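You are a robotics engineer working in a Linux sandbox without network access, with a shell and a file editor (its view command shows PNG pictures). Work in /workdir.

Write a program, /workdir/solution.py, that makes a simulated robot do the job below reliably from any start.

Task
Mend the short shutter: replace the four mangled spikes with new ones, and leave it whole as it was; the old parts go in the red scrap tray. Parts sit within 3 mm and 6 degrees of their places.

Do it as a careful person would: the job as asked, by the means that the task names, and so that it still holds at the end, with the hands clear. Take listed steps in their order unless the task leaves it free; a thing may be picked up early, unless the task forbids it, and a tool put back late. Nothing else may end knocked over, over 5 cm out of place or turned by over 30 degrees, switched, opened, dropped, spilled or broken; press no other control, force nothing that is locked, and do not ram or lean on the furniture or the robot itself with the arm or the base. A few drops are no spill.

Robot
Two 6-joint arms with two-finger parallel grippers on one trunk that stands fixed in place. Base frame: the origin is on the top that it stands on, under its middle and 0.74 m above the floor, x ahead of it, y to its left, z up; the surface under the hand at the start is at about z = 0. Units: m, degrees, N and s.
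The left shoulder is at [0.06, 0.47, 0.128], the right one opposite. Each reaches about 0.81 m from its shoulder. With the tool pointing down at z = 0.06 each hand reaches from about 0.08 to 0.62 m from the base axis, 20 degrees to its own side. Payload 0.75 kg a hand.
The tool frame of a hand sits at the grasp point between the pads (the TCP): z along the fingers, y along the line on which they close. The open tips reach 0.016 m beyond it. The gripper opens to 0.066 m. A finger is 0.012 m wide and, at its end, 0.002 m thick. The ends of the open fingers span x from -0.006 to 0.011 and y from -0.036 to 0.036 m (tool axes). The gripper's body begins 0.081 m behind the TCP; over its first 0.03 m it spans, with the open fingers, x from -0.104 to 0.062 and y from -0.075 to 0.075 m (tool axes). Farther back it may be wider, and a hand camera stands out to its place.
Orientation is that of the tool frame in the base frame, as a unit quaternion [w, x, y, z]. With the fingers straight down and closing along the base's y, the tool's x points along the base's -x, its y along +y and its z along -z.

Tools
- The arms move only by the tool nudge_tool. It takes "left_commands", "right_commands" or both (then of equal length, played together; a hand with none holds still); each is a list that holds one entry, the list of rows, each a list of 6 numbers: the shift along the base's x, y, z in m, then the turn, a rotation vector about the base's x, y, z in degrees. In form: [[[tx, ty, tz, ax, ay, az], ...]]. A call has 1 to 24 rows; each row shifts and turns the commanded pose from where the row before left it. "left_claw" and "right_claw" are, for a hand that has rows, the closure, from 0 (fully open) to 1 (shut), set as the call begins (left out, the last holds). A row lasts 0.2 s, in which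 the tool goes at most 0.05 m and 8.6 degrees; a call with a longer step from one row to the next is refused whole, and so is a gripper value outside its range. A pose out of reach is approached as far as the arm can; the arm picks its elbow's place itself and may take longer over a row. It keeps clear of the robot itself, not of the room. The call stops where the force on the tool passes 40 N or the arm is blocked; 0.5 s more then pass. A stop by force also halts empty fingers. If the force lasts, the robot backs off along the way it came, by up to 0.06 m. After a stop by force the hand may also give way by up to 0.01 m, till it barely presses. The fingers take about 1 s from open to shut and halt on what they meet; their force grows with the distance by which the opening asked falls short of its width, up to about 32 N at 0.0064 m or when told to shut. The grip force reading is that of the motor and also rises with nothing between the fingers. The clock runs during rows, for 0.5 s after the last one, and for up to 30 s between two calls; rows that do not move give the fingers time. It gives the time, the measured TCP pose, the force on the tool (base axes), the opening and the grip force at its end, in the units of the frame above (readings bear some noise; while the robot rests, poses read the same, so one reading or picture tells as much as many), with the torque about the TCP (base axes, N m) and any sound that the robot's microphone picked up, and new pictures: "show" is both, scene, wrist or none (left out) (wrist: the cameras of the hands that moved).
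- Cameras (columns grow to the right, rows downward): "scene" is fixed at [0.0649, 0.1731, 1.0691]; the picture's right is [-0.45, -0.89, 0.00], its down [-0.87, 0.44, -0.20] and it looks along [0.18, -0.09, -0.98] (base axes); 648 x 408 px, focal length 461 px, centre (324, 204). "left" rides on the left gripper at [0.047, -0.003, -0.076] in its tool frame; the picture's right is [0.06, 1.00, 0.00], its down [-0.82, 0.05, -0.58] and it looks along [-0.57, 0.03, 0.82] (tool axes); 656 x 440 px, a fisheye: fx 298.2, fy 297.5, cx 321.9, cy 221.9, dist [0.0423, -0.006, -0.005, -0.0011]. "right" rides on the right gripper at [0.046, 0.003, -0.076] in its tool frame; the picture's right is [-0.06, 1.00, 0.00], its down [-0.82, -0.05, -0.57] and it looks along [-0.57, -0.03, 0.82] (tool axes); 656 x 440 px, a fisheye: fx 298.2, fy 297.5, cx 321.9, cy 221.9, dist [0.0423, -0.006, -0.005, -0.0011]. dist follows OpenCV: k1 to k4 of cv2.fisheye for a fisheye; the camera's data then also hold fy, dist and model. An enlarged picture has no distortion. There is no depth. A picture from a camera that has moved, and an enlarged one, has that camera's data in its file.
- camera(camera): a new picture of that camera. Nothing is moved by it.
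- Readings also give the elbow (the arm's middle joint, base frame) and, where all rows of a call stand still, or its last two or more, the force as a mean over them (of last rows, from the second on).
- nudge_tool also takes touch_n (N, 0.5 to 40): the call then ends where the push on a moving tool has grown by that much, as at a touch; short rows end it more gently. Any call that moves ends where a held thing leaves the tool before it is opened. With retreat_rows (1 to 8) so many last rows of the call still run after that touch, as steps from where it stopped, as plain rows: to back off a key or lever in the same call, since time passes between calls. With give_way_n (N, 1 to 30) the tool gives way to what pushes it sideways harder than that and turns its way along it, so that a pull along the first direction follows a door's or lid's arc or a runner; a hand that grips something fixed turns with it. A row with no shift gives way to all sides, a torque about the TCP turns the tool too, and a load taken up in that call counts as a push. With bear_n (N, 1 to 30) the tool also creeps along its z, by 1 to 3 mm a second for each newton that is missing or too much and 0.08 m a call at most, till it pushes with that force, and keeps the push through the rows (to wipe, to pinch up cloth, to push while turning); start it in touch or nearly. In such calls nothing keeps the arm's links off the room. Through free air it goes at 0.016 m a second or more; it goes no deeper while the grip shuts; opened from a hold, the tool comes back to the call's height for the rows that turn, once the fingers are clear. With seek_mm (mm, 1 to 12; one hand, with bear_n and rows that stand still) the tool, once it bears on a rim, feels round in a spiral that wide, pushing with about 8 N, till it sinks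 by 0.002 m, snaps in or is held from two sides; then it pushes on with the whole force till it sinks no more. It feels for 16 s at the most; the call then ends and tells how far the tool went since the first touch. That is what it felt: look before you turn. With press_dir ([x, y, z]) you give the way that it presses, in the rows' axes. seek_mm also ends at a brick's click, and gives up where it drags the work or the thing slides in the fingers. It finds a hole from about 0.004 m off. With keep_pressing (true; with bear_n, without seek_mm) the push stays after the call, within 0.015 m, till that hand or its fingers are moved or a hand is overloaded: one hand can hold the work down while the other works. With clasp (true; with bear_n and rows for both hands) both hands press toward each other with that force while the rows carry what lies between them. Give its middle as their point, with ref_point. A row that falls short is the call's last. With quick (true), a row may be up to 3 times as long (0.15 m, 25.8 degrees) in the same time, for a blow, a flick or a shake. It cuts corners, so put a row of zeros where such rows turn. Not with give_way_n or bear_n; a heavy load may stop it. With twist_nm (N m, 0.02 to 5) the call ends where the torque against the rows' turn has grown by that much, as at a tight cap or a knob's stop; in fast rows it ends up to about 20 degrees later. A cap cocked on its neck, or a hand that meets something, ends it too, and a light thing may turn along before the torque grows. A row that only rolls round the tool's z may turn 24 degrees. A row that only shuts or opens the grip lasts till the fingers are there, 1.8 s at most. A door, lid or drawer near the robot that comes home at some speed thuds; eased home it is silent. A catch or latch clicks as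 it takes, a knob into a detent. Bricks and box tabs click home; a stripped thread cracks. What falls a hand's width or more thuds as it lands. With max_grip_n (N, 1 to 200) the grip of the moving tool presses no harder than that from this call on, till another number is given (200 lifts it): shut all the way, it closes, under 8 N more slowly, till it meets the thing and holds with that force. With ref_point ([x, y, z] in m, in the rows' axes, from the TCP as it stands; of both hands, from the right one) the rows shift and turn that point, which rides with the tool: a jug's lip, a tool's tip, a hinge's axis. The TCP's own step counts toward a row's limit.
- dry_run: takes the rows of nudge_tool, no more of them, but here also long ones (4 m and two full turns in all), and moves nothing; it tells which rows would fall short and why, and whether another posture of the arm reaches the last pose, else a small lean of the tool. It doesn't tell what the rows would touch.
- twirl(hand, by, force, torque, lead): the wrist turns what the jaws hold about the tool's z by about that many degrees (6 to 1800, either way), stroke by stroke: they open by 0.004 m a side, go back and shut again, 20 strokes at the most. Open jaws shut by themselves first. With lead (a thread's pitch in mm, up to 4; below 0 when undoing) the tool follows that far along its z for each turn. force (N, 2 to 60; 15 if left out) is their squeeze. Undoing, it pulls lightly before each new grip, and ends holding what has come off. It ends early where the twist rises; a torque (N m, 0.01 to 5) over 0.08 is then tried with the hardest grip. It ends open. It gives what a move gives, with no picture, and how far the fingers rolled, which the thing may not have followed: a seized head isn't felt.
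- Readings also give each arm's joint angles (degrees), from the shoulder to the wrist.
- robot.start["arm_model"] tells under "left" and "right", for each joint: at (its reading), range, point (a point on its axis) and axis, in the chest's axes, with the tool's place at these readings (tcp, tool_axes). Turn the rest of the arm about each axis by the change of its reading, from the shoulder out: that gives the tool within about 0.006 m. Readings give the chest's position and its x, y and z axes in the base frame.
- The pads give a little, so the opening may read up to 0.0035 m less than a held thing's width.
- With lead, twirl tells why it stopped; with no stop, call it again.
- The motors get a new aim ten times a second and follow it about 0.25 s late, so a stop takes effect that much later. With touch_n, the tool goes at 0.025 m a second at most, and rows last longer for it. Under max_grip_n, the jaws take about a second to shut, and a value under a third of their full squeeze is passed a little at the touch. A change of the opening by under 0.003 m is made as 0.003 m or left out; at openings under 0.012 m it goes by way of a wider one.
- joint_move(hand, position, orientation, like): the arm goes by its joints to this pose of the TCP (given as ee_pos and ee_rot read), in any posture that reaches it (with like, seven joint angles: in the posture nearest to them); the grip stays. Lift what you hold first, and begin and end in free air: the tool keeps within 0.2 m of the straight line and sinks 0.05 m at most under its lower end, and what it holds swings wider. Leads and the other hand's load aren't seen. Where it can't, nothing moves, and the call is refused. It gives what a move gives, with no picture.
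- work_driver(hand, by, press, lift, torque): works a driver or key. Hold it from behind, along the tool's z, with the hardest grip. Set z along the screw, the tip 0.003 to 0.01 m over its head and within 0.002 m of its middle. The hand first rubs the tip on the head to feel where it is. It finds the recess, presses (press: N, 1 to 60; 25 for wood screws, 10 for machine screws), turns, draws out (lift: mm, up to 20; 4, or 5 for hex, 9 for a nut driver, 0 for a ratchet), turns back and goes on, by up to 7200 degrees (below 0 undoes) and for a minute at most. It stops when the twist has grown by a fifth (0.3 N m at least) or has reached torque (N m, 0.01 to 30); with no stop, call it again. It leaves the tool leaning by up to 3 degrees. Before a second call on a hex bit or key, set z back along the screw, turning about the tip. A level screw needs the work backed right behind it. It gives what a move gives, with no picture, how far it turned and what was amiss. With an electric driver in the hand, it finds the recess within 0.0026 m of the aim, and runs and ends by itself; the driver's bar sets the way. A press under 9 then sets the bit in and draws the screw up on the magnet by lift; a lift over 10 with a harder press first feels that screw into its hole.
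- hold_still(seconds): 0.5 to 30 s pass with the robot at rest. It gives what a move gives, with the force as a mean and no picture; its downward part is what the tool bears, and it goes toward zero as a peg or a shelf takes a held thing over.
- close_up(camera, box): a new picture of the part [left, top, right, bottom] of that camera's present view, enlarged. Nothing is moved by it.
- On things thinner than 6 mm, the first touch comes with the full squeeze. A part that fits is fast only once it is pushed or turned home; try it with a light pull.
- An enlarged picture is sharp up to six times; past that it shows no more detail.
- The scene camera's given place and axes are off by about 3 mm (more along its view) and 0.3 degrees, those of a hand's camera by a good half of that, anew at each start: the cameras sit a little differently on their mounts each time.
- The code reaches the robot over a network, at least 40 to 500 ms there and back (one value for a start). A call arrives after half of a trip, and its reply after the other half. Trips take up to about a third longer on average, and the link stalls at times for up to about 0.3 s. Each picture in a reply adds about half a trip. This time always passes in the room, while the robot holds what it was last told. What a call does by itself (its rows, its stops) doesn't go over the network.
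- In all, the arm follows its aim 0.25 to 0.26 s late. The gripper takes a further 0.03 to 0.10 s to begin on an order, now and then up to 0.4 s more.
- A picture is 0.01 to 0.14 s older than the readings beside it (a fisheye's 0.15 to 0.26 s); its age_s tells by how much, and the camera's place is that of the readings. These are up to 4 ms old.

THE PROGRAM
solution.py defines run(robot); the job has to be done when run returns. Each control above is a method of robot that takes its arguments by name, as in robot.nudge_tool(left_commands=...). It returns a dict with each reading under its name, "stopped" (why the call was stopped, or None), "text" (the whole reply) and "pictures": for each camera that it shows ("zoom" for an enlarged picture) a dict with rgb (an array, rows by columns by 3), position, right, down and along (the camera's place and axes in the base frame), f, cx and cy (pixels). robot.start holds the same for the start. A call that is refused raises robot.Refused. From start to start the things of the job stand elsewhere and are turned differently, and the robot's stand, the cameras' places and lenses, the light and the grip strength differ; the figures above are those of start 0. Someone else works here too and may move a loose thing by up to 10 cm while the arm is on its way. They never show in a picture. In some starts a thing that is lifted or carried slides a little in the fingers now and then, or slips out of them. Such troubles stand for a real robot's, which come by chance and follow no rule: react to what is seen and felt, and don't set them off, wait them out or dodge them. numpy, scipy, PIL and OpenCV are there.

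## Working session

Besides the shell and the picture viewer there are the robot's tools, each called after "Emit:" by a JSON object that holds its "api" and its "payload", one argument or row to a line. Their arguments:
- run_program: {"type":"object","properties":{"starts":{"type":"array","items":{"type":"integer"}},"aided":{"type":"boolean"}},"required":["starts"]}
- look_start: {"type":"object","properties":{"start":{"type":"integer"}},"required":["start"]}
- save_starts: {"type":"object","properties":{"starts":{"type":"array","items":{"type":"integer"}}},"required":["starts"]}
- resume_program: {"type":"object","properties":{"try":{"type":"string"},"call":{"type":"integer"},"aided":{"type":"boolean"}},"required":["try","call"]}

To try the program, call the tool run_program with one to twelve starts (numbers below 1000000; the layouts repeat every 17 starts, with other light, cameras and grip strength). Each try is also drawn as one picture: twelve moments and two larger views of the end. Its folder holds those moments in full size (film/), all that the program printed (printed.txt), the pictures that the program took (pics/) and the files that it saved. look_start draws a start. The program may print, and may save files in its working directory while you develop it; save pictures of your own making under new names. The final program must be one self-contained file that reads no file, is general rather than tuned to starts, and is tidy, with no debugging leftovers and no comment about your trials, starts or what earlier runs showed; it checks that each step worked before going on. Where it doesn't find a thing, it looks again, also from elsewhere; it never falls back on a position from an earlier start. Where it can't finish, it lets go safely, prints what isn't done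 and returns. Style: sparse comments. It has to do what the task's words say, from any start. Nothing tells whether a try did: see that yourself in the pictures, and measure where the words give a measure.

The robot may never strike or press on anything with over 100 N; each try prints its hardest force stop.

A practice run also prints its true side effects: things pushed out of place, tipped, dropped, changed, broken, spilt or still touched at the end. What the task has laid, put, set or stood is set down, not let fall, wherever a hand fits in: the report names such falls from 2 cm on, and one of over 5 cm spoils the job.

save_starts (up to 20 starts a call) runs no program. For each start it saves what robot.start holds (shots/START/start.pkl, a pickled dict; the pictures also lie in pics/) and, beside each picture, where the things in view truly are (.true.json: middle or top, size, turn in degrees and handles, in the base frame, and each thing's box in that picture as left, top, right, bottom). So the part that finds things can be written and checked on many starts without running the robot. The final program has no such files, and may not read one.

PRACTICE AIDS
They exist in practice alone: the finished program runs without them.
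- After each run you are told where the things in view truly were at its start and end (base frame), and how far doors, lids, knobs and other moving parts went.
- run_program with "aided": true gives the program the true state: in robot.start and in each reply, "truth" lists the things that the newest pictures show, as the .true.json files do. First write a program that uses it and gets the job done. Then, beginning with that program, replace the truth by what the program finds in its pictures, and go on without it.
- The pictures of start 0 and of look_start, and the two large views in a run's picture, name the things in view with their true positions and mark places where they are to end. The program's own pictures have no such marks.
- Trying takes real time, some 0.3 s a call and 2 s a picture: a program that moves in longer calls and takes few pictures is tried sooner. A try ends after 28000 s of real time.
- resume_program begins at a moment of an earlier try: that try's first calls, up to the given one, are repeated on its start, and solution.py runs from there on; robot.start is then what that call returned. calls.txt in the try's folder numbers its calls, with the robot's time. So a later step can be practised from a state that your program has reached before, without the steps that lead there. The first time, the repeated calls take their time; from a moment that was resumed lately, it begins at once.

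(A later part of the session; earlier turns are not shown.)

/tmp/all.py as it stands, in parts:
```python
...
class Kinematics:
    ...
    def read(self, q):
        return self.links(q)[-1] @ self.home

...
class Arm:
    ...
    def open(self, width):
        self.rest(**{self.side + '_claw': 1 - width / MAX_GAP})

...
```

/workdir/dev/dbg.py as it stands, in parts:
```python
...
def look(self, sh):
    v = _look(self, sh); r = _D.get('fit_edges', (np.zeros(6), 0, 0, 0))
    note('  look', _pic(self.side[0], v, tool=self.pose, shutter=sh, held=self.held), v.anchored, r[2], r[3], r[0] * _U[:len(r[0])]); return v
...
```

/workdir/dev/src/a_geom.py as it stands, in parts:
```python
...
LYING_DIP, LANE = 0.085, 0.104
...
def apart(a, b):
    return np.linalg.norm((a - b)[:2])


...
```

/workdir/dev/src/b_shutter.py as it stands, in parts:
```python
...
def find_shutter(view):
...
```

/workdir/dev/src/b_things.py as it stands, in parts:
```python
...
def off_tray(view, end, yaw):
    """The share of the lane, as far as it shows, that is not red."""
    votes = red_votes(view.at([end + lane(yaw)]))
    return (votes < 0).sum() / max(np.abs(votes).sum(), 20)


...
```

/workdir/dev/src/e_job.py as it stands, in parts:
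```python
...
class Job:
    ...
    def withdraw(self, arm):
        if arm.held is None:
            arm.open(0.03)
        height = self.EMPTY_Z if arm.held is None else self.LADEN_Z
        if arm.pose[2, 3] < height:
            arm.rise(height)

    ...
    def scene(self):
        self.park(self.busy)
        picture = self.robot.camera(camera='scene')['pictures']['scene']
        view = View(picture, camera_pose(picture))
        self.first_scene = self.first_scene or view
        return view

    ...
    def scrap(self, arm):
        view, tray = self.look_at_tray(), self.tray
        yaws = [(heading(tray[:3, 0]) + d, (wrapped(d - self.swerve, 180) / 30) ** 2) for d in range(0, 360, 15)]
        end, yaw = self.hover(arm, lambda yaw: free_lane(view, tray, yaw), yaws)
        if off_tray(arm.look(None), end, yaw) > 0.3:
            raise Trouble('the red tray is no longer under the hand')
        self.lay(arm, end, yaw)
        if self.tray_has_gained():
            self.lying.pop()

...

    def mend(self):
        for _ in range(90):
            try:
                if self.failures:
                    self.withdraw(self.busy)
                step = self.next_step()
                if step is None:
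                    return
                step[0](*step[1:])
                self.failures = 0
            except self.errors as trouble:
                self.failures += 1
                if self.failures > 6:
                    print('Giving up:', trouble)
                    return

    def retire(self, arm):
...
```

```bash
cd /workdir; cat dev/src/a_geom.py dev/src/b_shutter.py
```

```text
"""Replaces the four mangled spikes of the shutter with new ones.

Each arm calibrates itself against the shutter's edges. The spikes are then swapped one at a
time, so that the other three keep the shutter in place. Lengths are in m, poses are 4x4 matrices.
"""
from contextlib import suppress
from itertools import product

import cv2
import numpy as np
from scipy.linalg import block_diag
from scipy.ndimage import map_coordinates
from scipy.optimize import least_squares
from scipy.spatial.transform import Rotation

UP = np.array([0.0, 0.0, 1.0])

# The shutter and its deck, about the shutter's middle; heights are above the table.
SHUTTER = np.array([0.11, 0.2])
RECESS = np.array([0.07, 0.15])
PANEL = np.array([0.04, 0.12])
DECK = np.array([0.135, 0.22])
HOLES = np.array([0.09, 0.14])
CORNERS = {(-1, -1): 'near right', (1, -1): 'far right', (-1, 1): 'near left', (1, 1): 'far left'}
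RAIL_Z, STILE_Z, PANEL_Z, DECK_Z = 0.077, 0.073, 0.073, 0.056

# A spike, measured from the middle of its head.
HEAD_R, HEAD_HALF, SHANK_R, RIBS, TIP = 0.0097, 0.003, 0.00315, 0.053, 0.079
HEAD_PROFILE = [(-0.003, 0.006), (-0.0024, 0.0088), (-0.0012, HEAD_R), (0.0026, HEAD_R), (0.003, 0.0093)]
SHANK_PROFILE = [(0.011, SHANK_R), (0.027, SHANK_R)]
TIP_PROFILE = [(0.0734, 0.0042), (0.0767, 0.0029), (0.0795, 0.0)]
SEATED_Z, STOCK_Z, BLOCK_Z = 0.084, 0.083, 0.04
LYING_DIP, LANE = 0.085, 0.104

TRAY = np.array([0.09, 0.0625])
TRAY_RIM_Z, TRAY_FLOOR_Z = 0.028, 0.004

# The hand, in its tool frame.
MAX_GAP = 0.066
WRIST = np.array([0, 0, -0.2])
FINGER_END = np.array([[0.009, 0, 0.0163], [-0.0014, 0, 0.0163]])
FINGER_OUTLINE = np.array([[0.013, 0.01, -0.0046], [0.009, 0, 0.0163],
                           [-0.0014, 0, 0.0164], [-0.0094, 0, -0.0306]])
FINGER_FLANKS = np.array([[x, side * (0.016 - 0.4 * z), z] for x in (-0.008, 0.015) for side in (-1, 1)
                          for z in np.arange(-0.08, 0.01, 0.01)])


class Trouble(Exception):
    """A step did not work."""


class Stop(Trouble):
    """The robot cut a move short."""


class Slip(Exception):
    """The spike has left the fingers."""


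def unit(v):
    return v / (np.linalg.norm(v, axis=-1, keepdims=True) + 1e-12)


def turn(vector):
    return cv2.Rodrigues(np.asarray(vector, float))[0]


def pose_of(rotation, position):
    pose = np.eye(4)
    pose[:3, :3], pose[:3, 3] = rotation, position
    return pose


def carry(pose, points):
    return np.asarray(points) @ pose[:3, :3].T + pose[:3, 3]


def nudged(pose, step):
    return pose_of(turn(step[3:]) @ pose[:3, :3], pose[:3, 3] + step[:3])


def step_between(a, b):
    spin = Rotation.from_matrix(b[:3, :3] @ a[:3, :3].T).as_rotvec()
    return np.r_[b[:3, 3] - a[:3, 3], spin]


def raised(pose, height):
    return pose_of(pose[:3, :3], pose[:3, 3] + height * UP)


def squared(matrix):
    u, _, v = np.linalg.svd(np.asarray(matrix, float))
    return u @ v


def heading(vector):
    return np.degrees(np.arctan2(vector[1], vector[0]))


def level(yaw):
    return np.array([np.cos(np.radians(yaw)), np.sin(np.radians(yaw)), 0.0])


def apart(a, b):
    return np.linalg.norm((a - b)[:2])


def angle_between(a, b):
    return np.degrees(np.arccos(np.clip(unit(a) @ unit(b), -1, 1)))


def attitude(yaw, lean=0.0):
    """Fingers down with the camera looking along yaw, then leant that way by lean degrees."""
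    return turn(np.radians(yaw) * UP) @ turn([0, np.radians(180 - lean), 0])


def hand_at(point, rotation, held=(0, 0, 0)):
    """The pose that puts the tool-frame point held at point."""
    return pose_of(rotation, np.asarray(point) - rotation @ np.asarray(held, float))


def blueness(colour):
    return (colour[..., 2] - colour[..., :2].mean(-1)) / (colour.sum(-1) + 12)


def wrapped(angle, period=360):
    return (angle + period / 2) % period - period / 2


def grid(*spans):
    """All combinations of the ranges given as (half width, step)."""
    ranges = [np.arange(-round(half / step), round(half / step) + 1) * step for half, step in spans]
    return np.stack(np.meshgrid(*ranges, indexing='ij'), -1).reshape(-1, len(spans))


def ring(radius, count=24):
    return np.array([radius * level(yaw) for yaw in np.arange(count) * 360 / count])


def camera_pose(picture):
    axes = np.array([picture['right'], picture['down'], picture['along']]).T
    return pose_of(squared(axes), picture['position'])


class View:
    """A picture together with the pose of its camera."""

    def __init__(self, picture, pose):
        self.pose = pose
        self.image = cv2.GaussianBlur(np.asarray(picture['rgb'], np.float32), (0, 0), 0.7)
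        self.focal = np.array([picture['f'], picture.get('fy', picture['f'])])
        self.middle = np.array([picture['cx'], picture['cy']])
        self.size = np.array(self.image.shape[1::-1])
        self.fisheye = picture['dist'] if picture.get('model') == 'fisheye' else None
        self.anchored = False

    @property
    def eye(self):
        return self.pose[:3, 3]

    def pixels(self, points, pose=None):
        pose = self.pose if pose is None else pose
        p = (np.asarray(points) - pose[:3, 3]) @ pose[:3, :3]
        if self.fisheye is None:
            scale = 1 / np.maximum(p[..., 2], 1e-4)
        else:
            radius = np.hypot(p[..., 0], p[..., 1]) + 1e-12
            angle = np.minimum(np.arctan2(radius, p[..., 2]), 1.6)
            scale = angle * np.polyval([*self.fisheye[::-1], 1], angle ** 2) / radius
        return self.middle + self.focal * p[..., :2] * scale[..., None]

    def inside(self, pixels, margin=0):
        return np.all((pixels >= margin) & (pixels < self.size - 1 - margin), axis=-1)

    def colours(self, pixels):
        where = [pixels[..., 1], pixels[..., 0]]
        return np.stack([map_coordinates(self.image[..., c], where, order=1) for c in range(3)], -1)

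    def at(self, points):
        """The colours at points in space, given as a table."""
        where = np.clip(self.pixels(points), -9, 9999).astype(np.float32)
        return cv2.remap(self.image, where[..., 0], where[..., 1], cv2.INTER_LINEAR)

    def plan(self, corner, shape, cell, z):
        """The level z as seen from above; rows run along x and columns along y."""
        x, y = np.meshgrid(*[np.arange(n) * cell for n in shape], indexing='ij')
        return self.at(np.stack([x + corner[0], y + corner[1], np.full(x.shape, z)], -1))

    def edges(self, points, tangents, outward, reach, judge):
        """Searches across the outline at each point for the colour step that judge rates best.

        Gives which points have one, its pixel and the outline's normal there.
        """
        start = self.pixels(points)
        along = unit(self.pixels(points + 1e-4 * tangents) - start)
        normal = np.c_[along[:, 1], -along[:, 0]]
        normal *= np.sign(((self.pixels(points + 1e-4 * outward) - start) * normal).sum(1))[:, None]
        offsets = np.arange(-reach - 2, reach + 2.01, 0.5)
        line = start[:, None] + offsets[None, :, None] * normal[:, None]
        profile = np.mean([self.colours(line + s * along[:, None]) for s in (-1.5, 0, 1.5)], axis=0)
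        change = profile[:, 5:-3] - profile[:, 3:-5]
        strength, valid = judge(profile[:, :-8], profile[:, 8:], change)
        valid = valid & self.inside(line[:, 4:-4], 4)
        peak = np.zeros_like(valid)
        peak[:, 1:-1] = (strength[:, 1:-1] >= strength[:, :-2]) & (strength[:, 1:-1] > strength[:, 2:])
        rating = np.where(valid & peak, strength * (1 - 0.5 * (offsets[4:-4] / reach) ** 2), 0)
        best = np.clip(rating.argmax(1), 1, rating.shape[1] - 2)
        rows = np.arange(len(points))
        before, at, after = (strength[rows, best + k] for k in (-1, 0, 1))
        fine = 0.5 * (before - after) / np.minimum(before - 2 * at + after, -1e-6)
        found = start + (offsets[best + 4] + 0.5 * np.clip(fine, -1, 1))[:, None] * normal
        return rating.max(1) > 0, found, normal


def robust_fit(misfit, start, spread, tolerance):
    """Minimises the pixel misfit under a Gaussian prior; gives the result and its covariance."""
    weight = np.linalg.inv(spread)
    x = np.array(start, float)
    for _ in range(8):
        error = misfit(x)
        slope = np.array([misfit(x + 1e-6 * e) - error for e in np.eye(len(x))]).T / 1e-6
        trust = 1 / (1 + (error / tolerance) ** 2)
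        information = slope.T @ (slope * trust[:, None]) + weight
        x -= np.linalg.solve(information, slope.T @ (trust * error) + weight @ x)
    return x, np.linalg.inv(information)


def shutter_outline(eye):
    """Points on the edges that show from eye, with their outward normals and their kinds."""
    (hx, hy), (ix, iy), (dx, dy) = SHUTTER, RECESS, DECK
    lines = []
    for s in (-1, 1):
        lines += [(0, s, hx, -hy, hy, DECK_Z if s * eye[0] > hx + 0.02 else RAIL_Z, 'outer'),
                  (0, -s, -ix, -iy, iy, RAIL_Z, 'inner'), (1, -s, -iy, -ix, ix, STILE_Z, 'inner'),
                  (0, s, dx, -dy, dy, DECK_Z, 'deck'), (1, s, dy, -dx, dx, DECK_Z, 'deck')]
        if s * eye[1] > hy + 0.02:
            lines.append((1, s, hy, -hx, hx, DECK_Z, 'outer'))
        else:
            lines += [(1, s, hy, -ix, ix, STILE_Z, 'outer'), (1, s, hy, -hx, -ix, RAIL_Z, 'outer'),
                      (1, s, hy, ix, hx, RAIL_Z, 'outer')]
    points, normals, kinds = [], [], []
    for axis, side, offset, low, high, z, kind in lines:
        if kind == 'outer' and -0.003 < side * eye[axis] - offset <= 0.02:
            continue
        for t in np.arange(low + 0.002, high, 0.004):
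            points.append([side * offset, t, z] if axis == 0 else [t, side * offset, z])
            normals.append(side * np.eye(3)[axis])
            kinds.append(kind)
    points, normals, kinds = np.array(points), np.array(normals), np.array(kinds)
    crossing = points + (eye - points) * (RAIL_Z + 0.002 - DECK_Z) / max(eye[2] - DECK_Z, 0.03)
    shown = (kinds != 'deck') | np.any(np.abs(crossing[:, :2]) > SHUTTER + 0.002, axis=1)
    return points[shown], normals[shown], kinds[shown]


def shutter_edges(view, shutter, reach):
    points, normals, kinds = shutter_outline(carry(np.linalg.inv(shutter), view.eye))
    outer, inner = (kinds == 'outer')[:, None], (kinds == 'inner')[:, None]

    def judge(within, beyond, change):
        a, b = blueness(within), blueness(beyond)
        strength = np.where(outer, change[..., 0] - change[..., 2], -change.mean(-1))
        rim = (a > -0.01) & (b < -0.01) & (b < a - 0.04) & (beyond.max(-1) > 80) & (strength > 4)
        recess = (a > 0.02) & (b > 0.02) & (strength > 1.5)
        deck = (a < -0.01) & (b < -0.01) & (within.max(-1) > 130) & (beyond.max(-1) > 65) & (strength > 3)
        return strength, np.where(outer, rim, np.where(inner, recess, deck))

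    normals = normals @ shutter[:3, :3].T
    good, found, across = view.edges(carry(shutter, points), np.cross(normals, UP), normals, reach, judge)
    return points[good], found[good], across[good]


def fit_edges(view, poses, spread, reaches):
    """Fits the parameters x of poses(x) = (camera, shutter) to the shutter's edges in view.

    Gives x, its covariance, and how many edge points and what share of them agree.
    """
    x, kept = np.zeros(len(spread)), view.pose
    for reach in reaches:
        view.pose, shutter = poses(x)
        points, found, across = shutter_edges(view, shutter, reach)

        def misfit(x):
            camera, shutter = poses(x)
            return ((view.pixels(carry(shutter, points), camera) - found) * across).sum(1)

        x, covariance = robust_fit(misfit, x, spread, max(0.5, reach / 5))
    view.pose = kept
    agree = int((np.abs(misfit(x)) < 0.7).sum())
    return x, covariance, agree, agree / max(len(points), 1)


def blue_votes(colour):
    """1 for blue, -1 for any other colour, 0 for the robot's black and the unseen."""
    blue = blueness(colour) > 0.015
    return np.where(blue & (colour.max(-1) > 30), 1.0, np.where(colour.max(-1) > 85, -1.0, 0.0))


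def rough_turn(view, shutter):
    """The turn of the camera that best lays the shutter's shape over the blue in view."""
    votes = blue_votes(view.image)
    points, normals, kinds = shutter_outline(carry(np.linalg.inv(shutter), view.eye))
    points, normals = points[kinds == 'outer'][::3], normals[kinds == 'outer'][::3]
    depths = (-0.02, -0.006, 0.006, 0.016)
    probes = carry(shutter, np.vstack([points + d * normals for d in depths]))
    signs = np.repeat(-np.sign(depths), len(points))

    def score(spin):
        pixels = view.pixels(probes, nudged(view.pose, np.r_[0, 0, 0, spin]))
        x, y = np.clip(pixels.round().astype(int), 0, view.size - 1).T
        return (votes[y, x] * signs * view.inside(pixels)).sum()

    best = np.zeros(3)
    for span in ((0.18, 0.036), (0.03, 0.015)):
        best = max(best + grid(span, span, span), key=score)
    return best


def best_rectangle(votes, corner, cell, half, border):
    """The pose of the rectangle with the most votes inside it and against it in its border."""
    radius = int(np.hypot(*(half + border)) / cell) + 1
    x, y = np.meshgrid(*[np.arange(-radius, radius + 1) * cell] * 2, indexing='ij')
    best = (-np.inf, None)
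    for yaw in np.radians(np.arange(-90, 90, 3)):
        out = np.maximum(np.abs(x * np.cos(yaw) + y * np.sin(yaw)) - half[0],
                         np.abs(y * np.cos(yaw) - x * np.sin(yaw)) - half[1])
        inner, outer = out <= 0, (out > 0) & (out <= border)
        shape = (inner / inner.sum() - outer / outer.sum()).astype(np.float32) / 2
        score = cv2.filter2D(votes.astype(np.float32), -1, shape, borderType=cv2.BORDER_CONSTANT)
        place = np.unravel_index(score.argmax(), score.shape)
        if score[place] > best[0]:
            best = (score[place], pose_of(turn(yaw * UP), [*(corner + cell * np.array(place)), 0]))
    return best


def find_shutter(view):
    corner, cell = np.array([-0.05, -0.7]), 0.005
    votes = blue_votes(view.plan(corner, (160, 280), cell, RAIL_Z))
    score, guess = best_rectangle(votes, corner, cell, SHUTTER, 0.03)
    if score < 0.45:
        return None
    camera = view.pose

    def poses(x):
        return camera, nudged(guess, np.r_[x[:2], 0, 0, 0, x[2]])

    x, _, agree, _ = fit_edges(view, poses, np.diag([0.01, 0.01, 0.05]) ** 2, (8, 5, 3))
    return poses(x)[1] if agree > 40 else None


def fit_fingers(view, gap):
    """The camera's true place in the tool frame, from the fingers' outline; None if unclear."""
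    share = np.linspace(0.15, 0.85, 12)[:, None]
    points, tangents, outward = [], [], []
    for side in (-1, 1):
        corners = (FINGER_OUTLINE + [0, gap / 2, 0]) * [1, side, 1]
        for a, b, out in zip(corners, corners[1:], ([1, 0, 0], [0, -side, 0], [0, -side, 0])):
            points.append(a + share * (b - a))
            tangents += [unit(b - a)] * len(share)
            outward += [out] * len(share)
    points, tangents, outward = np.vstack(points), np.array(tangents), np.array(outward, float)

    def judge(within, beyond, change):
        strength = change.mean(-1)
        return strength, (within.max(-1) < 85) & (beyond.max(-1) > 1.7 * within.max(-1)) & (strength > 6)

    given, x = view.pose, np.zeros(3)
    for reach in (22, 8, 3):
        view.pose = nudged(given, np.r_[x, 0, 0, 0])
        good, found, across = view.edges(points, tangents, outward, reach, judge)

        def misfit(x):
            return ((view.pixels(points - x, given) - found) * across).sum(1)[good]

        x, _ = robust_fit(misfit, x, np.eye(3) * 0.003 ** 2, max(0.7, reach / 4))
    return nudged(given, np.r_[x, 0, 0, 0]) if (np.abs(misfit(x)) < 1).sum() > 50 else None
```

```bash
cd /workdir; cat dev/src/b_spike.py dev/src/b_things.py
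```

```text
def spike_at(head, axis):
    """The frame of a spike, with z from the middle of its head toward its tip."""
    axis = unit(np.asarray(axis, float))
    side = unit(np.cross(axis, np.eye(3)[np.abs(axis).argmin()]))
    return pose_of(np.array([side, np.cross(axis, side), axis]).T, head)


def middle_of(spike):
    return carry(spike, TIP / 2 * UP)


def swing_of(held):
    """By how many degrees a held spike is swung from the fingers' line toward the camera's side."""
    return np.degrees(np.arctan2(held[0, 2], held[2, 2]))


def is_new(colour):
    return blueness(colour) > 0.0


def is_old(colour):
    return (blueness(colour) < -0.02) & (colour[..., 1] > 0.8 * colour[..., 0])


def unlikeness(step):
    """The size of a colour step, in which hue weighs more than brightness."""
    shade = step.mean(-1)
    return np.sqrt(shade ** 2 + 6 * ((step - shade[..., None]) ** 2).sum(-1))


def contrast(a, b):
    return unlikeness(np.log((a + 12) / (b + 12)))


def silhouette(view, spike, profile, count):
    """Points round a convex part of the spike, in its frame, with their tangents and outward normals."""
    rims = np.vstack([ring(radius, 48) + z * UP for z, radius in profile])
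    pixels = view.pixels(carry(spike, rims))
    hull = cv2.convexHull(pixels.astype(np.float32), returnPoints=False)[:, 0]
    hull = np.r_[hull, hull[0]]
    arc = np.r_[0, np.cumsum(np.linalg.norm(np.diff(pixels[hull], axis=0), axis=1))]
    points = np.array([np.interp(np.arange(count) / count * arc[-1], arc, c) for c in rims[hull].T]).T
    tangents = unit(np.roll(points, -1, 0) - np.roll(points, 1, 0))
    outward = unit(np.cross(tangents, points - carry(np.linalg.inv(spike), view.eye)))
    outward *= np.sign(((points - rims.mean(0)) * outward).sum(1))[:, None]
    return np.stack([points, tangents, outward], 1)


def spike_outline(view, spike, parts):
    sight = unit(-carry(np.linalg.inv(spike), view.eye))
    side = unit(np.cross(UP, sight))
    onward = np.cross(sight, side)
    head = silhouette(view, spike, HEAD_PROFILE, 48)
    lines = [head[(np.abs(head[:, 0] @ side) > 0.0055) | (head[:, 0] @ onward < 0)]]
    if 'shank' in parts:
        shank = silhouette(view, spike, SHANK_PROFILE, 40)
        clear = shank[:, 0] @ onward > (head[:, 0] @ onward).max() + 0.001
        lines.append(shank[clear & (np.abs(shank[:, 2] @ side) > 0.95)])
    if 'tip' in parts:
        tip = silhouette(view, spike, TIP_PROFILE, 32)
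        lines.append(tip[tip[:, 2] @ onward > 0.1])
    return np.vstack(lines).transpose(1, 0, 2)


def seek_head(view, spike, shifts, is_colour, doubts=0.0):
    """The spike at that of the shifts at which its head stands out best, and how clearly (up to 1)."""
    points, _, outward = spike_outline(view, spike, ())
    within, beyond = (view.at(carry(spike, points + d * outward) + shifts[:, None]) for d in (-0.001, 0.001))
    score = (np.minimum(contrast(within, beyond) / 0.4, 1) * is_colour(within)).mean(1)
    best = (score - doubts).argmax()
    return nudged(spike, np.r_[shifts[best], 0, 0, 0]), score[best]


def seek_axis(view, head, axes):
    """The spike along that of the axes which has a shank ending at the tip, and how clearly (up to 1)."""
    sight = unit(head + TIP * axes - view.eye)
    side = unit(np.cross(axes, sight))
    slant = np.clip(np.linalg.norm(np.cross(axes, sight), axis=1), 0.25, 1)
    end = np.maximum(0.0767 + 0.0029 * np.sqrt(1 - slant ** 2) / slant, 0.078)
    body = np.broadcast_to(np.linspace(0.025, 0.07, 16), (len(axes), 16))
    steps = np.linspace(0.0005, 0.004, 6) / slant[:, None]
    line = head + np.c_[body, end[:, None] - steps, end[:, None] + steps][..., None] * axes[:, None]

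    def band(*offsets):
        return np.mean([view.at(line + d * side[:, None]) for d in offsets], axis=0)

    present = np.minimum(*[contrast(band(0.001 * s, 0.002 * s), band(0.0055 * s)) for s in (-1, 1)])
    core = band(-0.001, 0, 0.001)
    foreign = contrast(core, np.median(core[:, :16], axis=1, keepdims=True))
    present = np.minimum(present / 0.25, 1) * np.clip(2 - foreign / 0.35, 0, 1)
    score = (present[:, :16].mean(1) + present[:, 16:22].mean(1) - present[:, 22:].mean(1)) / 2
    near = (score > score.max() - 0.03) & (axes @ axes[score.argmax()] > np.cos(0.05))
    return spike_at(head, axes[near].mean(0)), score.max()


def fit_spike(view, spike, parts=(), play=0.005 * np.eye(3), sway=0.03):
    """Lays the outline on the edges in view; gives the spike and the share of the outline that agrees."""
    pixel = np.linalg.norm(spike[:3, 3] - view.eye) / view.focal[0]

    def judge(within, beyond, change):
        strength = unlikeness(change) / (within.mean((1, 2))[:, None] + 12)
        return strength, (strength > 0.012) & (np.maximum(within.max(-1), beyond.max(-1)) > 50)

    x, spread = np.zeros(6), block_diag(play.T @ play, sway ** 2 * np.eye(3))
    for reach in (0.0016, 0.001, 0.0006):
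        pose = nudged(spike, x)
        points, tangents, outward = spike_outline(view, pose, parts)
        good, found, across = view.edges(carry(pose, points), tangents @ pose[:3, :3].T,
                                         outward @ pose[:3, :3].T, max(reach / pixel, 2), judge)

        def misfit(x):
            return ((view.pixels(carry(nudged(spike, x), points)) - found) * across).sum(1)[good]

        x, _ = robust_fit(misfit, x, spread, max(reach / 5 / pixel, 0.5))
    return nudged(spike, x), (np.abs(misfit(x)) < max(0.0003 / pixel, 0.7)).sum() / len(points)


def fit_standing(view, head):
    """The new spike that stands in the block with its head about there, or None."""
    shifts = grid((0.008, 0.001), (0.008, 0.001), (0.003, 0.003))
    spike, clarity = seek_head(view, spike_at(head, -UP), shifts, is_new)
    spike, share = fit_spike(view, spike, ['shank'])
    return spike if clarity > 0.5 and share > 0.6 and abs(spike[2, 3] - STOCK_Z) < 0.008 else None


def fit_held(view, tool, held):
    """Where the new spike that is held by its head sits in the tool frame, or None."""
    spike, across = tool @ held, tool[:3, 1]
    ways = np.array([spike[:3, 2], np.cross(across, spike[:3, 2]), across])
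    slides = grid((0.009, 0.0005), (0.003, 0.001), (0.0005, 0.0005))
    spike, _ = seek_head(view, spike, slides @ ways, is_new, np.linalg.norm(slides * [15, 30, 0], axis=1))
    swings, skews = np.radians(grid((24, 0.6), (13, 0.5))).T
    swings = swings + np.radians(swing_of(held))
    axes = unit(np.c_[np.sin(swings), np.tan(skews), np.cos(swings)]) @ tool[:3, :3].T
    spike, clarity = seek_axis(view, spike[:3, 3], axes)
    spike, share = fit_spike(view, spike, ['shank', 'tip'], ways * [[0.001], [0.0003], [0.0005]])
    found = np.linalg.inv(tool) @ spike
    return found if clarity > 0.87 and share > 0.58 else None


def fit_lying(view, ribs, way, is_colour):
    """The spike that lies along that line with its ribs about there, or None."""
    fits = []
    for sense in (way, -way):
        shifts = grid((0.011, 0.0005), (0.005, 0.0005)) @ np.array([sense, np.cross(UP, sense)])
        guess = spike_at(ribs - RIBS * (sense - LYING_DIP * UP), sense - LYING_DIP * UP)
        fits.append(seek_head(view, guess, shifts, is_colour))
    spike, clarity = max(fits, key=lambda fit: fit[1])
    return spike_at(spike[:3, 3], ribs - spike[:3, 3]) if clarity > 0.3 else None


def peaks(score, least, spacing, count):
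    """The places of the highest scores, at least spacing cells apart."""
    score, places = score.copy(), []
    while len(places) < count and score.max() > least:
        x, y = np.unravel_index(score.argmax(), score.shape)
        places.append(np.array([x, y]))
        cv2.circle(score, (int(y), int(x)), spacing, -1.0, -1)
    return places


def is_red(colour):
    return (colour[..., 0] > 1.9 * colour[..., 1]) & (colour[..., 0] > 55)


def red_votes(colour):
    """1 for red, -1 for any other colour, 0 for the robot's black and the unseen."""
    return np.where(is_red(colour), 1.0, np.where(colour.max(-1) > 75, -1.0, 0.0))


def is_wood(colour):
    red, green, blue = np.moveaxis(colour, -1, 0)
    return (red > 1.65 * blue) & (red > 1.15 * green) & (red < 1.9 * green) & (red > 60)


def find_tray(view):
    """The tray's floor, with x along its length."""
    corner, cell = np.array([-0.05, -0.65]), 0.004
    votes = red_votes(view.plan(corner, (190, 220), cell, (TRAY_RIM_Z + TRAY_FLOOR_Z) / 2))
    score, tray = best_rectangle(votes, corner, cell, TRAY, 0.02)
    return raised(tray, TRAY_FLOOR_Z) if score > 0.45 else None


def find_stock(view):
    """The heads of the new spikes that stand in the wooden block."""
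    corner, cell = np.array([0.0, -0.05]), 0.002
    blue = blueness(view.plan(corner, (360, 400), cell, STOCK_Z + HEAD_HALF)) > 0.0
    radius = np.linalg.norm(grid((0.02, cell), (0.02, cell)), axis=1).reshape(21, 21)
    inner, outer = radius < 0.007, (radius > 0.014) & (radius < 0.02)
    score = cv2.filter2D(blue.astype(np.float32), -1, inner / inner.sum() - outer / outer.sum())
    heads = [np.r_[corner + cell * place, STOCK_Z] for place in peaks(score, 0.55, 12, 12)]
    return [head for head in heads if is_wood(view.at([ring(0.017) + [*head[:2], BLOCK_Z]])).mean() > 0.3]


def find_hole(view, near):
    """The middle of the open hole at about that place, or None."""
    places = near + grid((0.004, 0.0004), (0.004, 0.0004), (0, 1))
    inner, outer = (view.at(places[:, None] + ring(radius)).mean(-1) for radius in (0.003, 0.0056))
    darkness = np.clip(1 - inner / (np.median(outer, axis=1, keepdims=True) + 5), 0, 0.5).mean(1)
    darkness -= np.clip(1 - outer / (np.median(outer, axis=1, keepdims=True) + 5), 0, 0.5).mean(1)
    return places[darkness > darkness.max() - 0.02].mean(0) if darkness.max() > 0.35 else None


def hole_state(view, hole):
    """'empty', 'old' or 'new' by what is in the hole; None if that is unclear."""
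    if find_hole(view, hole) is not None:
        return 'empty'
    spike, share = fit_spike(view, spike_at([*hole[:2], SEATED_Z], -UP), sway=0.001)
    colour = np.median(view.at([carry(spike, ring(0.005) - HEAD_HALF * UP)])[0], axis=0)
    if is_old(colour) and share > 0.6:
        return 'old'
    return 'new' if is_new(colour) and share > 0.25 else None


def find_ribs(view, place, half, cell=0.0005):
    """The ribbed parts of spikes that lie within half of the place, as pairs of middle and direction."""
    size = 2 * int((half + 0.025) / cell) + 1
    corner = place[:2] - cell * (size // 2)
    shade = np.log(view.plan(corner, (size, size), cell, place[2]).mean(-1) + 12)
    offsets = np.abs(np.arange(-0.02, 0.0201, cell))
    core, flanks = offsets < 0.0035, (offsets > 0.0065) & (offsets < 0.01)
    across, along = core / core.sum() - flanks / flanks.sum(), np.ones(len(offsets)) / len(offsets)
    best, way = np.zeros((size, size), np.float32), np.zeros((size, size))
    for yaw in range(-90, 90, 4):
        spin = cv2.getRotationMatrix2D((size // 2, size // 2), -yaw, 1)
        turned = cv2.blur(cv2.warpAffine(shade, spin, (size, size), borderMode=cv2.BORDER_REPLICATE), (3, 1))
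        rough = np.clip(np.abs(turned - cv2.blur(turned, (1, 7))) / 0.035 - 0.2, 0, 1)
        score = cv2.sepFilter2D(rough, -1, across, along)
        score = cv2.warpAffine(score, spin, (size, size), flags=cv2.WARP_INVERSE_MAP | cv2.INTER_LINEAR)
        way[score > best], best = yaw, np.maximum(score, best)
    places = [p for p in peaks(best, 0.42, int(0.035 / cell), 4) if np.abs(p - size // 2).max() * cell <= half]
    return [(np.r_[corner + cell * p, place[2]], level(way[tuple(p)])) for p in places]


def likely_places(before, now, near):
    """Where to look for a spike that was lost near that place; first where the scene has changed."""
    places = grid((0.2, 0.002), (0.5, 0.002), (0, 1)).reshape(201, 501, 3) + [0.3, 0.1, 0.04]
    change = cv2.GaussianBlur(np.minimum(contrast(before.at(places), now.at(places)) / 0.25, 1) ** 2, (0, 0), 6)
    score = (np.minimum(change, 0.2) + 0.003) * np.exp(-np.linalg.norm((places - near)[..., :2], axis=-1) / 0.15)
    return [places[tuple(p)] for p in peaks(score, 0, 38, 30)]


def lane(yaw):
    """The ground that it takes to lay a spike down along yaw, from the lane's far end."""
    return (grid((0.06, 0.008), (0.016, 0.008)) - [LANE / 2, 0]) @ np.array([level(yaw), level(yaw + 90)])


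def free_lane(view, tray, yaw):
    """The far end of the best lane along yaw in the tray."""
    ends = carry(tray, grid((0.08, 0.004), (0.056, 0.004), (0, 1)))
    lanes = ends[:, None] + lane(yaw)
    room = (TRAY - np.abs(carry(np.linalg.inv(tray), lanes)[..., :2])).min((1, 2))
    free = is_red(view.at(lanes)).mean(1)
    return ends[(60 * np.minimum(room, 0.018) + 2 * room + free).argmax()]


def off_tray(view, end, yaw):
    """The share of the lane, as far as it shows, that is not red."""
    votes = red_votes(view.at([end + lane(yaw)]))
    return (votes < 0).sum() / max(np.abs(votes).sum(), 20)


def clutter(view, tray):
    """The share of the tray's floor that is covered."""
    floor = grid((TRAY[0] - 0.01, 0.0015), (TRAY[1] - 0.01, 0.0015), (0, 1))
    return 1 - is_red(view.at(carry(tray, floor)[None])).mean()


def lies_within(frame, half, point):
    return np.all(np.abs(carry(np.linalg.inv(frame), point)[:2]) < half)


def ground_under(shutter, point):
    for half, z in ((RECESS, PANEL_Z), (SHUTTER, RAIL_Z), (DECK, DECK_Z)):
        if lies_within(shutter, half, point):
            return z
    return 0.0
```

```bash
cd /workdir; cat dev/src/c_calib.py dev/src/d_arm.py
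```

```text
class Kinematics:
    """An arm as its motors read it, and a Kalman filter for where its camera truly is."""

    JOINTS = [0, 1, 3, 4, 5, 6]
    # Joint offsets and gains, the place of the shoulder and of the camera, and a local remainder.
    LOCAL = np.array([0.0006] * 3 + [0.0015] * 3)
    SPREAD = np.r_[[0.02] * 3, [0.05] * 3, [0.006] * 6, [0.004] * 3, 0.003, 0.003, 0.008,
                   [0.0015] * 3, [0.003] * 3, LOCAL]

    def __init__(self, start, side):
        model = start['arm_model'][side]
        chest = pose_of(squared(np.array(start['chest axes']).T), start['chest position'])
        self.rest = np.radians(model['at'])[self.JOINTS]
        self.limits = np.radians(model['range'])[self.JOINTS]
        self.points = carry(chest, np.array(model['point'])[self.JOINTS])
        self.axes = unit(np.array(model['axis'])[self.JOINTS]) @ chest[:3, :3].T
        self.home = chest @ pose_of(squared(np.array(model['tool_axes']).T), model['tcp'])
        self.shoulder = self.points[1]
        self.mount = np.linalg.inv(self.home) @ camera_pose(start['pictures'][side])
        self.state = np.zeros(len(self.SPREAD))
        self.covariance = np.diag(self.SPREAD ** 2)
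        self.last_seen = self.rest

    def links(self, q):
        pose, poses = np.eye(4), []
        for point, axis, angle in zip(self.points, self.axes, q - self.rest):
            rotation = turn(axis * angle)
            pose = pose @ pose_of(rotation, point - rotation @ point)
            poses.append(pose)
        return poses

    def read(self, q):
        return self.links(q)[-1] @ self.home

    def slopes(self, q):
        links = self.links(q)
        tcp = (links[-1] @ self.home)[:3, 3]
        axes = np.array([link[:3, :3] @ axis for link, axis in zip(links, self.axes)])
        points = np.array([carry(link, point) for link, point in zip(links, self.points)])
        return np.r_[np.cross(axes, tcp - points).T, axes.T]

    def camera(self, q, state=None):
        offset, gain, base, mount, local = (self.state if state is None else state).reshape(5, 6)
        rotation = turn(base[3:])
        stand = pose_of(rotation, self.shoulder - rotation @ self.shoulder + base[:3])
        hand = self.read(q + offset + gain * (q - self.rest))
        return nudged(stand @ hand @ nudged(self.mount, mount), local)

    def tool(self, q):
        return self.camera(q) @ np.linalg.inv(self.mount)

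    def solve(self, target, q):
        """Joint angles near q for the target pose, or None."""
        weight = np.array([1, 1, 1, 0.2, 0.2, 0.2])
        for _ in range(30):
            error = step_between(self.tool(q), target) * weight
            if np.linalg.norm(error) < 2e-5:
                return q
            slopes = self.slopes(q) * weight[:, None]
            step = np.linalg.solve(slopes.T @ slopes + 1e-5 * np.eye(6), slopes.T @ error)
            q = np.clip(q + step * min(1, 0.4 / np.abs(step).max()), *self.limits.T)
        return None

    def toward(self, position, q):
        """Joint angles near q that bring the tool to the position, tilting it where the arm is stretched."""
        rotation, start = self.tool(q)[:3, :3], q
        weight = np.array([1, 1, 1, 0.05, 0.05, 0.05])
        for _ in range(8):
            error = step_between(self.tool(q), pose_of(rotation, position)) * weight
            slopes = self.slopes(q) * weight[:, None]
            q = q + np.linalg.solve(slopes.T @ slopes + 3e-4 * np.eye(6), slopes.T @ error + 1e-4 * (start - q))
        return q

    def angles(self, joints, position):
        """The joint readings, refined by the finer reading of the tool's position."""
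        q = np.radians(joints)[self.JOINTS]
        slopes = self.slopes(q)[:3]
        error = position - self.read(q)[:3, 3]
        return q + slopes.T @ np.linalg.solve(slopes @ slopes.T + 0.02 * np.eye(3), error)

    def observe(self, view, q, shutter):
        """Corrects the pose of view, and the calibration, by the shutter's edges."""
        keep = np.exp(-np.linalg.norm(q - self.last_seen) / 0.5)
        fade = np.r_[np.ones(24), np.full(6, keep)]
        self.last_seen = q
        self.state = self.state * fade
        self.covariance = self.covariance * np.outer(fade, fade)
        self.covariance[24:, 24:] += np.diag(self.LOCAL ** 2) * (1 - keep ** 2)

        view.pose = expected = self.camera(q)
        slopes = np.array([step_between(expected, self.camera(q, self.state + 1e-6 * e))
                           for e in np.eye(len(self.state))]).T / 1e-6
        spread = slopes @ self.covariance @ slopes.T + np.diag(self.LOCAL ** 2) / 16
        doubt = np.sqrt(np.trace(spread[3:, 3:]))
        first = np.r_[0, 0, 0, rough_turn(view, shutter) if doubt > 0.02 else np.zeros(3)]
        x, remaining, agree, share = fit_edges(
            view, lambda x: (nudged(nudged(expected, first), x), shutter), spread,
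            (12, 6, 3, 2) if doubt > 0.006 else (6, 3, 2))
        seen = nudged(nudged(expected, first), x)
        surprise = step_between(expected, seen)
        if agree < 60 or share < 0.7 or surprise @ np.linalg.solve(spread, surprise) > 80:
            return False
        gain = self.covariance @ slopes.T @ np.linalg.inv(spread)
        before = self.state
        for _ in range(3):
            self.state = before + gain @ (step_between(self.camera(q), seen) + slopes @ (self.state - before))
        self.covariance = self.covariance - gain @ (spread - remaining) @ gain.T
        view.pose = self.camera(q)
        return True


class Arm:
    """Moves one hand in the calibrated frame."""

    PLAY = np.radians([0.1, 0.85, 0.45, 0.06, 0.2, 0.06])

    def __init__(self, robot, side, lying):
        self.robot, self.side, self.lying = robot, side, lying
        self.kin = Kinematics(robot.start, side)
        self.sign = np.sign(self.kin.axes[0, 2])
        self.slack = np.zeros(6)
        self.heard, self.held, self.held_new = '', None, False
        self.fingers_seen = False
        self.update(robot.start)
        self.check_mount(robot.start['pictures'][side])

    def update(self, reply):
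        self.q = self.kin.angles(reply[self.side + '_joint angles'], reply[self.side + '_ee_pos'])
        self.gap = reply[self.side + '_finger_gap']
        self.heard += str(reply.get('heard', ''))

    @property
    def pose(self):
        return self.kin.tool(self.q)

    def bearing(self, point):
        return heading(np.asarray(point) - self.kin.shoulder)

    def posture(self, pose):
        """The joint angles for the pose, with the elbow up and the wrist bent down; or None."""
        bearing = self.bearing(carry(pose, WRIST))
        roll = wrapped(heading(pose[:3, 1]) - 90 - bearing)
        q = self.kin.solve(pose, np.radians([self.sign * bearing, 10, 90, 0, 60, -self.sign * roll]))
        return q if q is not None and q[4] > 0 else None

    def effort(self, *poses):
        """How awkward the worst of the poses is: 0 at ease, infinite out of safe reach."""
        worst = 0.0
        for pose in poses:
            q = self.posture(pose)
            if q is None:
                return np.inf
            _, _, elbow, forearm, wrist, roll = np.abs(np.degrees(q))
            room = np.degrees(np.minimum(q - self.kin.limits[:, 0], self.kin.limits[:, 1] - q)).min()
            clearance = np.linalg.norm((carry(pose, WRIST) - self.kin.shoulder)[:2])
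            strains = np.array([(55 - elbow) / 27, (40 - wrist) / 24, (forearm - 40) / 50, (roll - 90) / 70,
                                (20 - room) / 14, (0.22 - clearance) / 0.09])
            if strains.max() > 1:
                return np.inf
            worst = max(worst, (np.maximum(strains, 0) ** 2).sum())
        return worst

    def easiest(self, choices, poses, least=np.inf):
        """Of the (choice, cost) pairs, the choice whose poses(choice) cost least with their effort."""
        best = None
        for choice, cost in sorted(choices, key=lambda pair: pair[1]):
            if cost < least:
                total = cost + self.effort(*poses(choice))
                if total < least:
                    best, least = choice, total
        return best

    def forget_load(self):
        self.lying.append((self.held_new, self.pose[:3, 3]))
        self.held = None

    def command(self, rows, **options):
        reply = self.robot.nudge_tool(**{self.side + '_commands': [rows]}, **options)
        self.update(reply)
        if reply['stopped']:
            self.slack = np.zeros(6)
        if self.held is not None and (self.gap < 0.002 or 'left the tool' in str(reply['stopped'])):
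            self.forget_load()
            raise Slip('the spike slipped out of the fingers')
        return reply

    def follow(self, path):
        """Takes the joints along the path, their friction taken up ahead."""
        here, before, slack, rows = self.kin.read(self.q + self.slack), self.q, self.slack, []
        for q in path:
            slack = np.clip(slack + 8 * (q - before), -self.PLAY, self.PLAY)
            aim = self.kin.read(q + slack)
            step = step_between(here, aim)
            parts = int(max(np.linalg.norm(step[:3]) / 0.048, np.linalg.norm(step[3:]) / 0.145)) + 1
            rows += [(np.r_[step[:3], np.degrees(step[3:])] / parts).tolist()] * parts
            here, before = aim, q
        for first in range(0, len(rows), 24):
            stopped = self.command(rows[first:first + 24])['stopped']
            if stopped:
                raise Stop(stopped)
        self.slack = slack

    def move(self, *poses, stride=0.008):
        """Goes along straight lines through the poses."""
        here, path = self.pose, [self.q]
        for pose in poses:
            step = step_between(here, pose)
            count = int(max(np.linalg.norm(step[:3]) / stride, np.linalg.norm(step[3:]) / (4 * stride))) + 1
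            for k in range(1, count + 1):
                q = self.kin.solve(nudged(here, step * k / count), path[-1])
                    raise Trouble('the %s arm cannot reach there' % self.side)
                path.append(q)
            here = pose
        self.follow(path[1:])

    def rise(self, height):
        here, path = self.pose[:3, 3], [self.q]
        for z in np.arange(here[2], height + 0.01, 0.01)[1:]:
            path.append(self.kin.toward(np.r_[here[:2], z], path[-1]))
        self.follow(path[1:])

    def travel(self, pose, height):
        """Goes to the pose by way of that height, as straight as the arm's reach allows."""
        start, goal = self.q, self.posture(pose)
        if goal is None:
            raise Trouble('the %s arm cannot reach there' % self.side)
        ends = self.pose[:3, 3], pose[:3, 3]
        corners = [ends[0], *(np.r_[end[:2], max(end[2], height)] for end in ends), ends[1]]
        path = []
        for leg, (a, b) in enumerate(zip(corners, corners[1:])):
            swing = np.abs(goal - start).max() if leg == 1 else 0
            for share in np.linspace(0, 1, int(max(np.linalg.norm(b - a) / 0.03, swing / 0.11)) + 2)[1:]:
                q = start + np.clip(leg - 1 + share, 0, 1) * (goal - start)
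                path.append(self.kin.toward(a + share * (b - a), q))
        self.follow(path[:-1] + [goal])

    def aim(self, pose, point, last=None):
        """Puts the tool-frame point where it lies in the pose, and leaves the sticky shoulder be.

        Given the last pose of a descent, the shoulder is first set for that.
        """
        offset = pose_of(np.eye(3), point)
        weight = np.array([1, 1, 1, 0.01, 0.01, 0.01])
        final = None if last is None else self.kin.solve(last, self.q)
        for free in (np.arange(6) != 1, np.ones(6)):
            q = self.q if final is None else np.where(free, self.q, final)
            for _ in range(5):
                tool, slopes = self.kin.tool(q), self.kin.slopes(q)
                error = step_between(tool @ offset, pose @ offset)
                slopes[:3] += np.cross(slopes[3:].T, tool[:3, :3] @ point).T
                slopes = slopes * weight[:, None] * free
                q = q + np.linalg.solve(slopes.T @ slopes + 1e-6 * np.eye(6), slopes.T @ (error * weight))
            if np.linalg.norm(error[3:]) < 0.1:
                break
        count = int(np.abs(q - self.q).max() / 0.025) + 1
        self.follow(np.linspace(self.q, q, count + 1)[1:])

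    def approach(self, pose, point, heights, tolerance=0.0015):
        """Comes down by these heights over the pose, till the tool-frame point is right above its place."""
        def offset():
            return carry(self.pose, point) - carry(pose, point)

        self.aim(raised(pose, np.clip(offset()[2] - 0.004, heights[-1], heights[0])), point, pose)
        for height in heights[1:]:
            if offset()[2] > height + 0.003:
                self.aim(raised(pose, height), point)
        for _ in range(4):
            if np.linalg.norm(offset()[:2]) < tolerance and abs(offset()[2] - heights[-1]) < 0.0035:
                break
            self.aim(raised(pose, np.clip(offset()[2] - 0.001, heights[-1] - 0.002, heights[-1])), point)

    def bear(self, force, depth=0.015):
        """Sinks by about that depth, or till the hand pushes down with that force."""
        self.command([[0.0] * 6] * min(int(depth / 0.003) + 2, 24), bear_n=force, press_dir=[0, 0, -1])
        self.slack = np.zeros(6)

    def rest(self, **options):
        return self.command([[0.0] * 6], **options)

    def open(self, width):
        self.rest(**{self.side + '_claw': 1 - width / MAX_GAP})

    def shut(self, force=200):
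        self.rest(**{self.side + '_claw': 1.0}, max_grip_n=force)

    def check_mount(self, picture):
        if not self.fingers_seen and self.held is None and self.gap > 0.06:
            mount = fit_fingers(View(picture, self.kin.mount), self.gap)
            if mount is not None:
                self.kin.mount, self.fingers_seen = mount, True

    def look(self, shutter):
        """A picture from the hand's camera; it refines the calibration where it shows the shutter."""
        picture = self.rest(show='wrist')['pictures'][self.side]
        self.check_mount(picture)
        view = View(picture, self.kin.camera(self.q))
        view.anchored = shutter is not None and self.kin.observe(view, self.q, shutter)
        return view

    def zoom(self, view, points, margin=30):
        """An enlarged picture of the points in the present view."""
        pixels = np.clip(view.pixels(points), 0, view.size)
        low, high = pixels.min(0) - margin, pixels.max(0) + margin
        half = np.clip((high - low).max(), 110, view.size[1]) / 2
        middle = np.clip((low + high) / 2, half, view.size - half)
        box = [int(v) for v in (*(middle - half), *(middle + half))]
        return View(self.robot.close_up(camera=self.side, box=box)['pictures']['zoom'], view.pose)
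```

```bash
cd /workdir; for d in runs/028_*; do echo == $d; cat $d/printed.txt | head -3; grep -h -E "TROUBLE|STOP|SHORT" $d/log.txt | head -5; grep -h offtray $d/log.txt | awk '{printf "%s/%s ", $2, $3}'; grep -h clutter $d/log.txt | awk '{printf "%s ", $2}'; echo; grep -c snap $d/log.txt; done; cat dev/summ.sh; for d in runs/027_* runs/028_*; do grep -h -c "held None" $d/log.txt; done | tr '\n' ' '
```

```text
== runs/028_start294471
0.00/40.00 0.00/15.00 0.00/36.00 0.00/44.00 0.034 0.083 0.132 0.196 
4
== runs/028_start49310
0.00/45.00 0.00/30.00 0.00/45.00 0.06/36.00 0.039 0.085 0.143 0.181 
4
== runs/028_start535767
0.00/40.00 0.00/31.00 0.03/37.00 0.08/37.00 0.043 0.095 0.149 0.206 
4
== runs/028_start607521
0.00/45.00 0.00/30.00 0.00/35.00 0.00/35.00 0.042 0.089 0.124 0.174 
4
== runs/028_start740042
0.00/40.00 0.00/19.00 0.00/33.00 0.08/36.00 0.035 0.081 0.125 0.168 
4
== runs/028_start74782
0.00/45.00 0.00/45.00 0.05/39.00 0.11/47.00 0.030 0.078 0.114 0.168 
4
== runs/028_start881514
0.00/40.00 0.00/33.00 0.05/40.00 0.00/42.00 0.039 0.095 0.151 0.217 
4
== runs/028_start953252
0.00/43.00 0.00/40.00 0.07/44.00 0.11/46.00 0.035 0.077 0.137 0.185 
4
for d in "$@"; do echo "#### $d"; grep -n -E 'TROUBLE|STOP|SHORT|False|thud|Traceback' /workdir/runs/$d/log.txt | cut -c1-${W:-170} | head -${N:-14}; done
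0 0 0 0 1 1 0 0 0 0 0 0 0 0 0 1 0 
```

```bash
cd /workdir; cat > dev/lint.py <<'E'
import ast, re, sys, collections
src = open(sys.argv[1]).read()
tree = ast.parse(src)
for i, l in enumerate(src.split('\n'), 1):
    if len(l) > 118: print('long', i, len(l))
    if l != l.rstrip(): print('trailing', i)
words = collections.Counter(re.findall(r'[A-Za-z_][A-Za-z_0-9]*', src))
for n in ast.walk(tree):
    if isinstance(n, (ast.FunctionDef, ast.ClassDef)) and words[n.name] < 2 and n.name != 'run': print('unused def', n.name)
    if isinstance(n, ast.Name) and isinstance(n.ctx, ast.Store) and words[n.id] < 2: print('unused name', n.id, n.lineno)
    if isinstance(n, ast.Attribute) and isinstance(n.ctx, ast.Store) and words[n.attr] < 2: print('unused attr', n.attr)
    if isinstance(n, ast.FunctionDef):
        loads = {m.id for m in ast.walk(n) if isinstance(m, ast.Name) and isinstance(m.ctx, ast.Load)}
        stores = {m.id for m in ast.walk(n) if isinstance(m, ast.Name) and isinstance(m.ctx, ast.Store)} | {a.arg for a in n.args.args}
        for s in stores - loads - {'_', 'self'}: print('unused local', n.name, s)
print('comments:', sum(1 for l in src.split('\n') if '#' in l), 'lines', src.count('\n'))
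E
cat dev/src/*.py > /tmp/clean.py; python3 dev/lint.py /tmp/clean.py; grep -n -E "open\(|pickle|truth|import " /tmp/clean.py
```

```text
comments: 13 lines 1569
6:from contextlib import suppress
7:from itertools import product
9:import cv2
10:import numpy as np
11:from scipy.linalg import block_diag
12:from scipy.ndimage import map_coordinates
13:from scipy.optimize import least_squares
14:from scipy.spatial.transform import Rotation
937:    def open(self, width):
1084:        arm.open(arm.gap + 0.01)
1088:            arm.open(0.03)
1154:        arm.open(0.034)
1259:        arm.open(0.034)
1335:            arm.open(0.026 if lies_within(self.shutter, PANEL, spike[:3, 3]) else 0.012)
1382:        arm.open(0.04)
```

```bash
cd /workdir; cp -r dev/src dev/src_v5; grep -n "least_squares\|block_diag\|map_coordinates\|Rotation\.\|product(" /tmp/clean.py; cat dev/inject2.py
python3 - <<'E'
import re
def sub(path, a, b):
    s = open(path).read(); assert s.count(a) == 1, (path, a, s.count(a)); open(path, 'w').write(s.replace(a, b))
A, J = 'dev/src/a_geom.py', 'dev/src/e_job.py'
sub(A, "from scipy.optimize import least_squares\n", "")
sub(A, "LYING_DIP, LANE = 0.085, 0.104\n", "LYING_DIP, LANE = 0.085, 0.104  # the slope of a lying spike, and the length it takes to lay one down\n")
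sub(J, "if off_tray(arm.look(None), end, yaw) > 0.3:", "if off_tray(arm.look(None), end, yaw) > off_tray(view, end, yaw) + 0.25:")
sub(J, """    def mend(self):
        for _ in range(90):
            try:
                if self.failures:
                    self.withdraw(self.busy)
""", """    def recover(self):
        \"\"\"Takes the hand clear after a failed step; after two, looks whether the shutter was moved.\"\"\"
        self.withdraw(self.busy)
        if self.failures == 2 and self.shutter is not None:
            shutter = find_shutter(self.scene())
            if shutter is not None and apart(shutter[:3, 3], self.shutter[:3, 3]) > 0.008:
                self.shutter = shutter

    def mend(self):
        for _ in range(90):
            try:
                if self.failures:
                    self.recover()
""")
sub(J, """                    print('Giving up:', trouble)
                    return
""", """                    return print('Giving up:', trouble)
        print('Giving up: the work makes no headway')
""")
E
sed -n '/def recover/,/def retire/p' dev/src/e_job.py
```

```text
11:from scipy.linalg import block_diag
12:from scipy.ndimage import map_coordinates
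13:from scipy.optimize import least_squares
83:    spin = Rotation.from_matrix(b[:3, :3] @ a[:3, :3].T).as_rotvec()
177:        return np.stack([map_coordinates(self.image[..., c], where, order=1) for c in range(3)], -1)
481:    x, spread = np.zeros(6), block_diag(play.T @ play, sway ** 2 * np.eye(3))
1320:        choices = product((0.02, 0.036, 0.055), (0, 180), (0, 10, 20, 30), (0, -15, 15, -28, 28))


def _shift(self):
    a = np.random.default_rng(_n[0]).uniform(0, 360); note('INJECT shift', a); return 0.1 * level(a)
def _tray(self, *a): self.tray = nudged(self.tray, np.r_[_shift(self), 0, 0, 0])
def _stock(self, *a):
    d = _shift(self); self.stock = [h + d for h in self.stock]
def _lying(self, *a):
    self.lying[-1] = self.lying[-1][0], self.lying[-1][1] + _shift(self)
_hooks.update({('scrap', 1): _tray, ('supply', 1): _stock, ('supply', 3): _stock, ('gather', 1): _lying})
_fl = free_lane
def free_lane(view, tray, yaw):
    if _count['scrap'] == 2:
        _D['job'].tray = nudged(tray, np.r_[0.0, 0.02, 0, 0, 0, 0]) ; tray[0, 3] += 0
        return _fl(view, tray, yaw) + np.array([-0.1 if tray[0, 3] > 0.33 else 0.1, 0, 0])
    return _fl(view, tray, yaw)
_hooks['scrap', 2] = lambda self, *a: _D.update(job=self)
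_thg = Job.tray_has_gained
def thg(self):
    r = _thg(self)
    if _count['scrap'] == 2 and not _D.get('once'):
        _D['once'] = 1; self.tray = nudged(self.tray, np.r_[0.0, 0.02, 0, 0, 0, 0]); note('INJECT tray seems moved; gained', r)
    return r
Job.tray_has_gained = thg
    def recover(self):
        """Takes the hand clear after a failed step; after two, looks whether the shutter was moved."""
        self.withdraw(self.busy)
        if self.failures == 2 and self.shutter is not None:
            shutter = find_shutter(self.scene())
            if shutter is not None and apart(shutter[:3, 3], self.shutter[:3, 3]) > 0.008:
                self.shutter = shutter

    def mend(self):
        for _ in range(90):
            try:
                if self.failures:
                    self.recover()
                step = self.next_step()
                if step is None:
                    return
                step[0](*step[1:])
                self.failures = 0
            except self.errors as trouble:
                self.failures += 1
                if self.failures > 6:
                    return print('Giving up:', trouble)
        print('Giving up: the work makes no headway')

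    def retire(self, arm):
```

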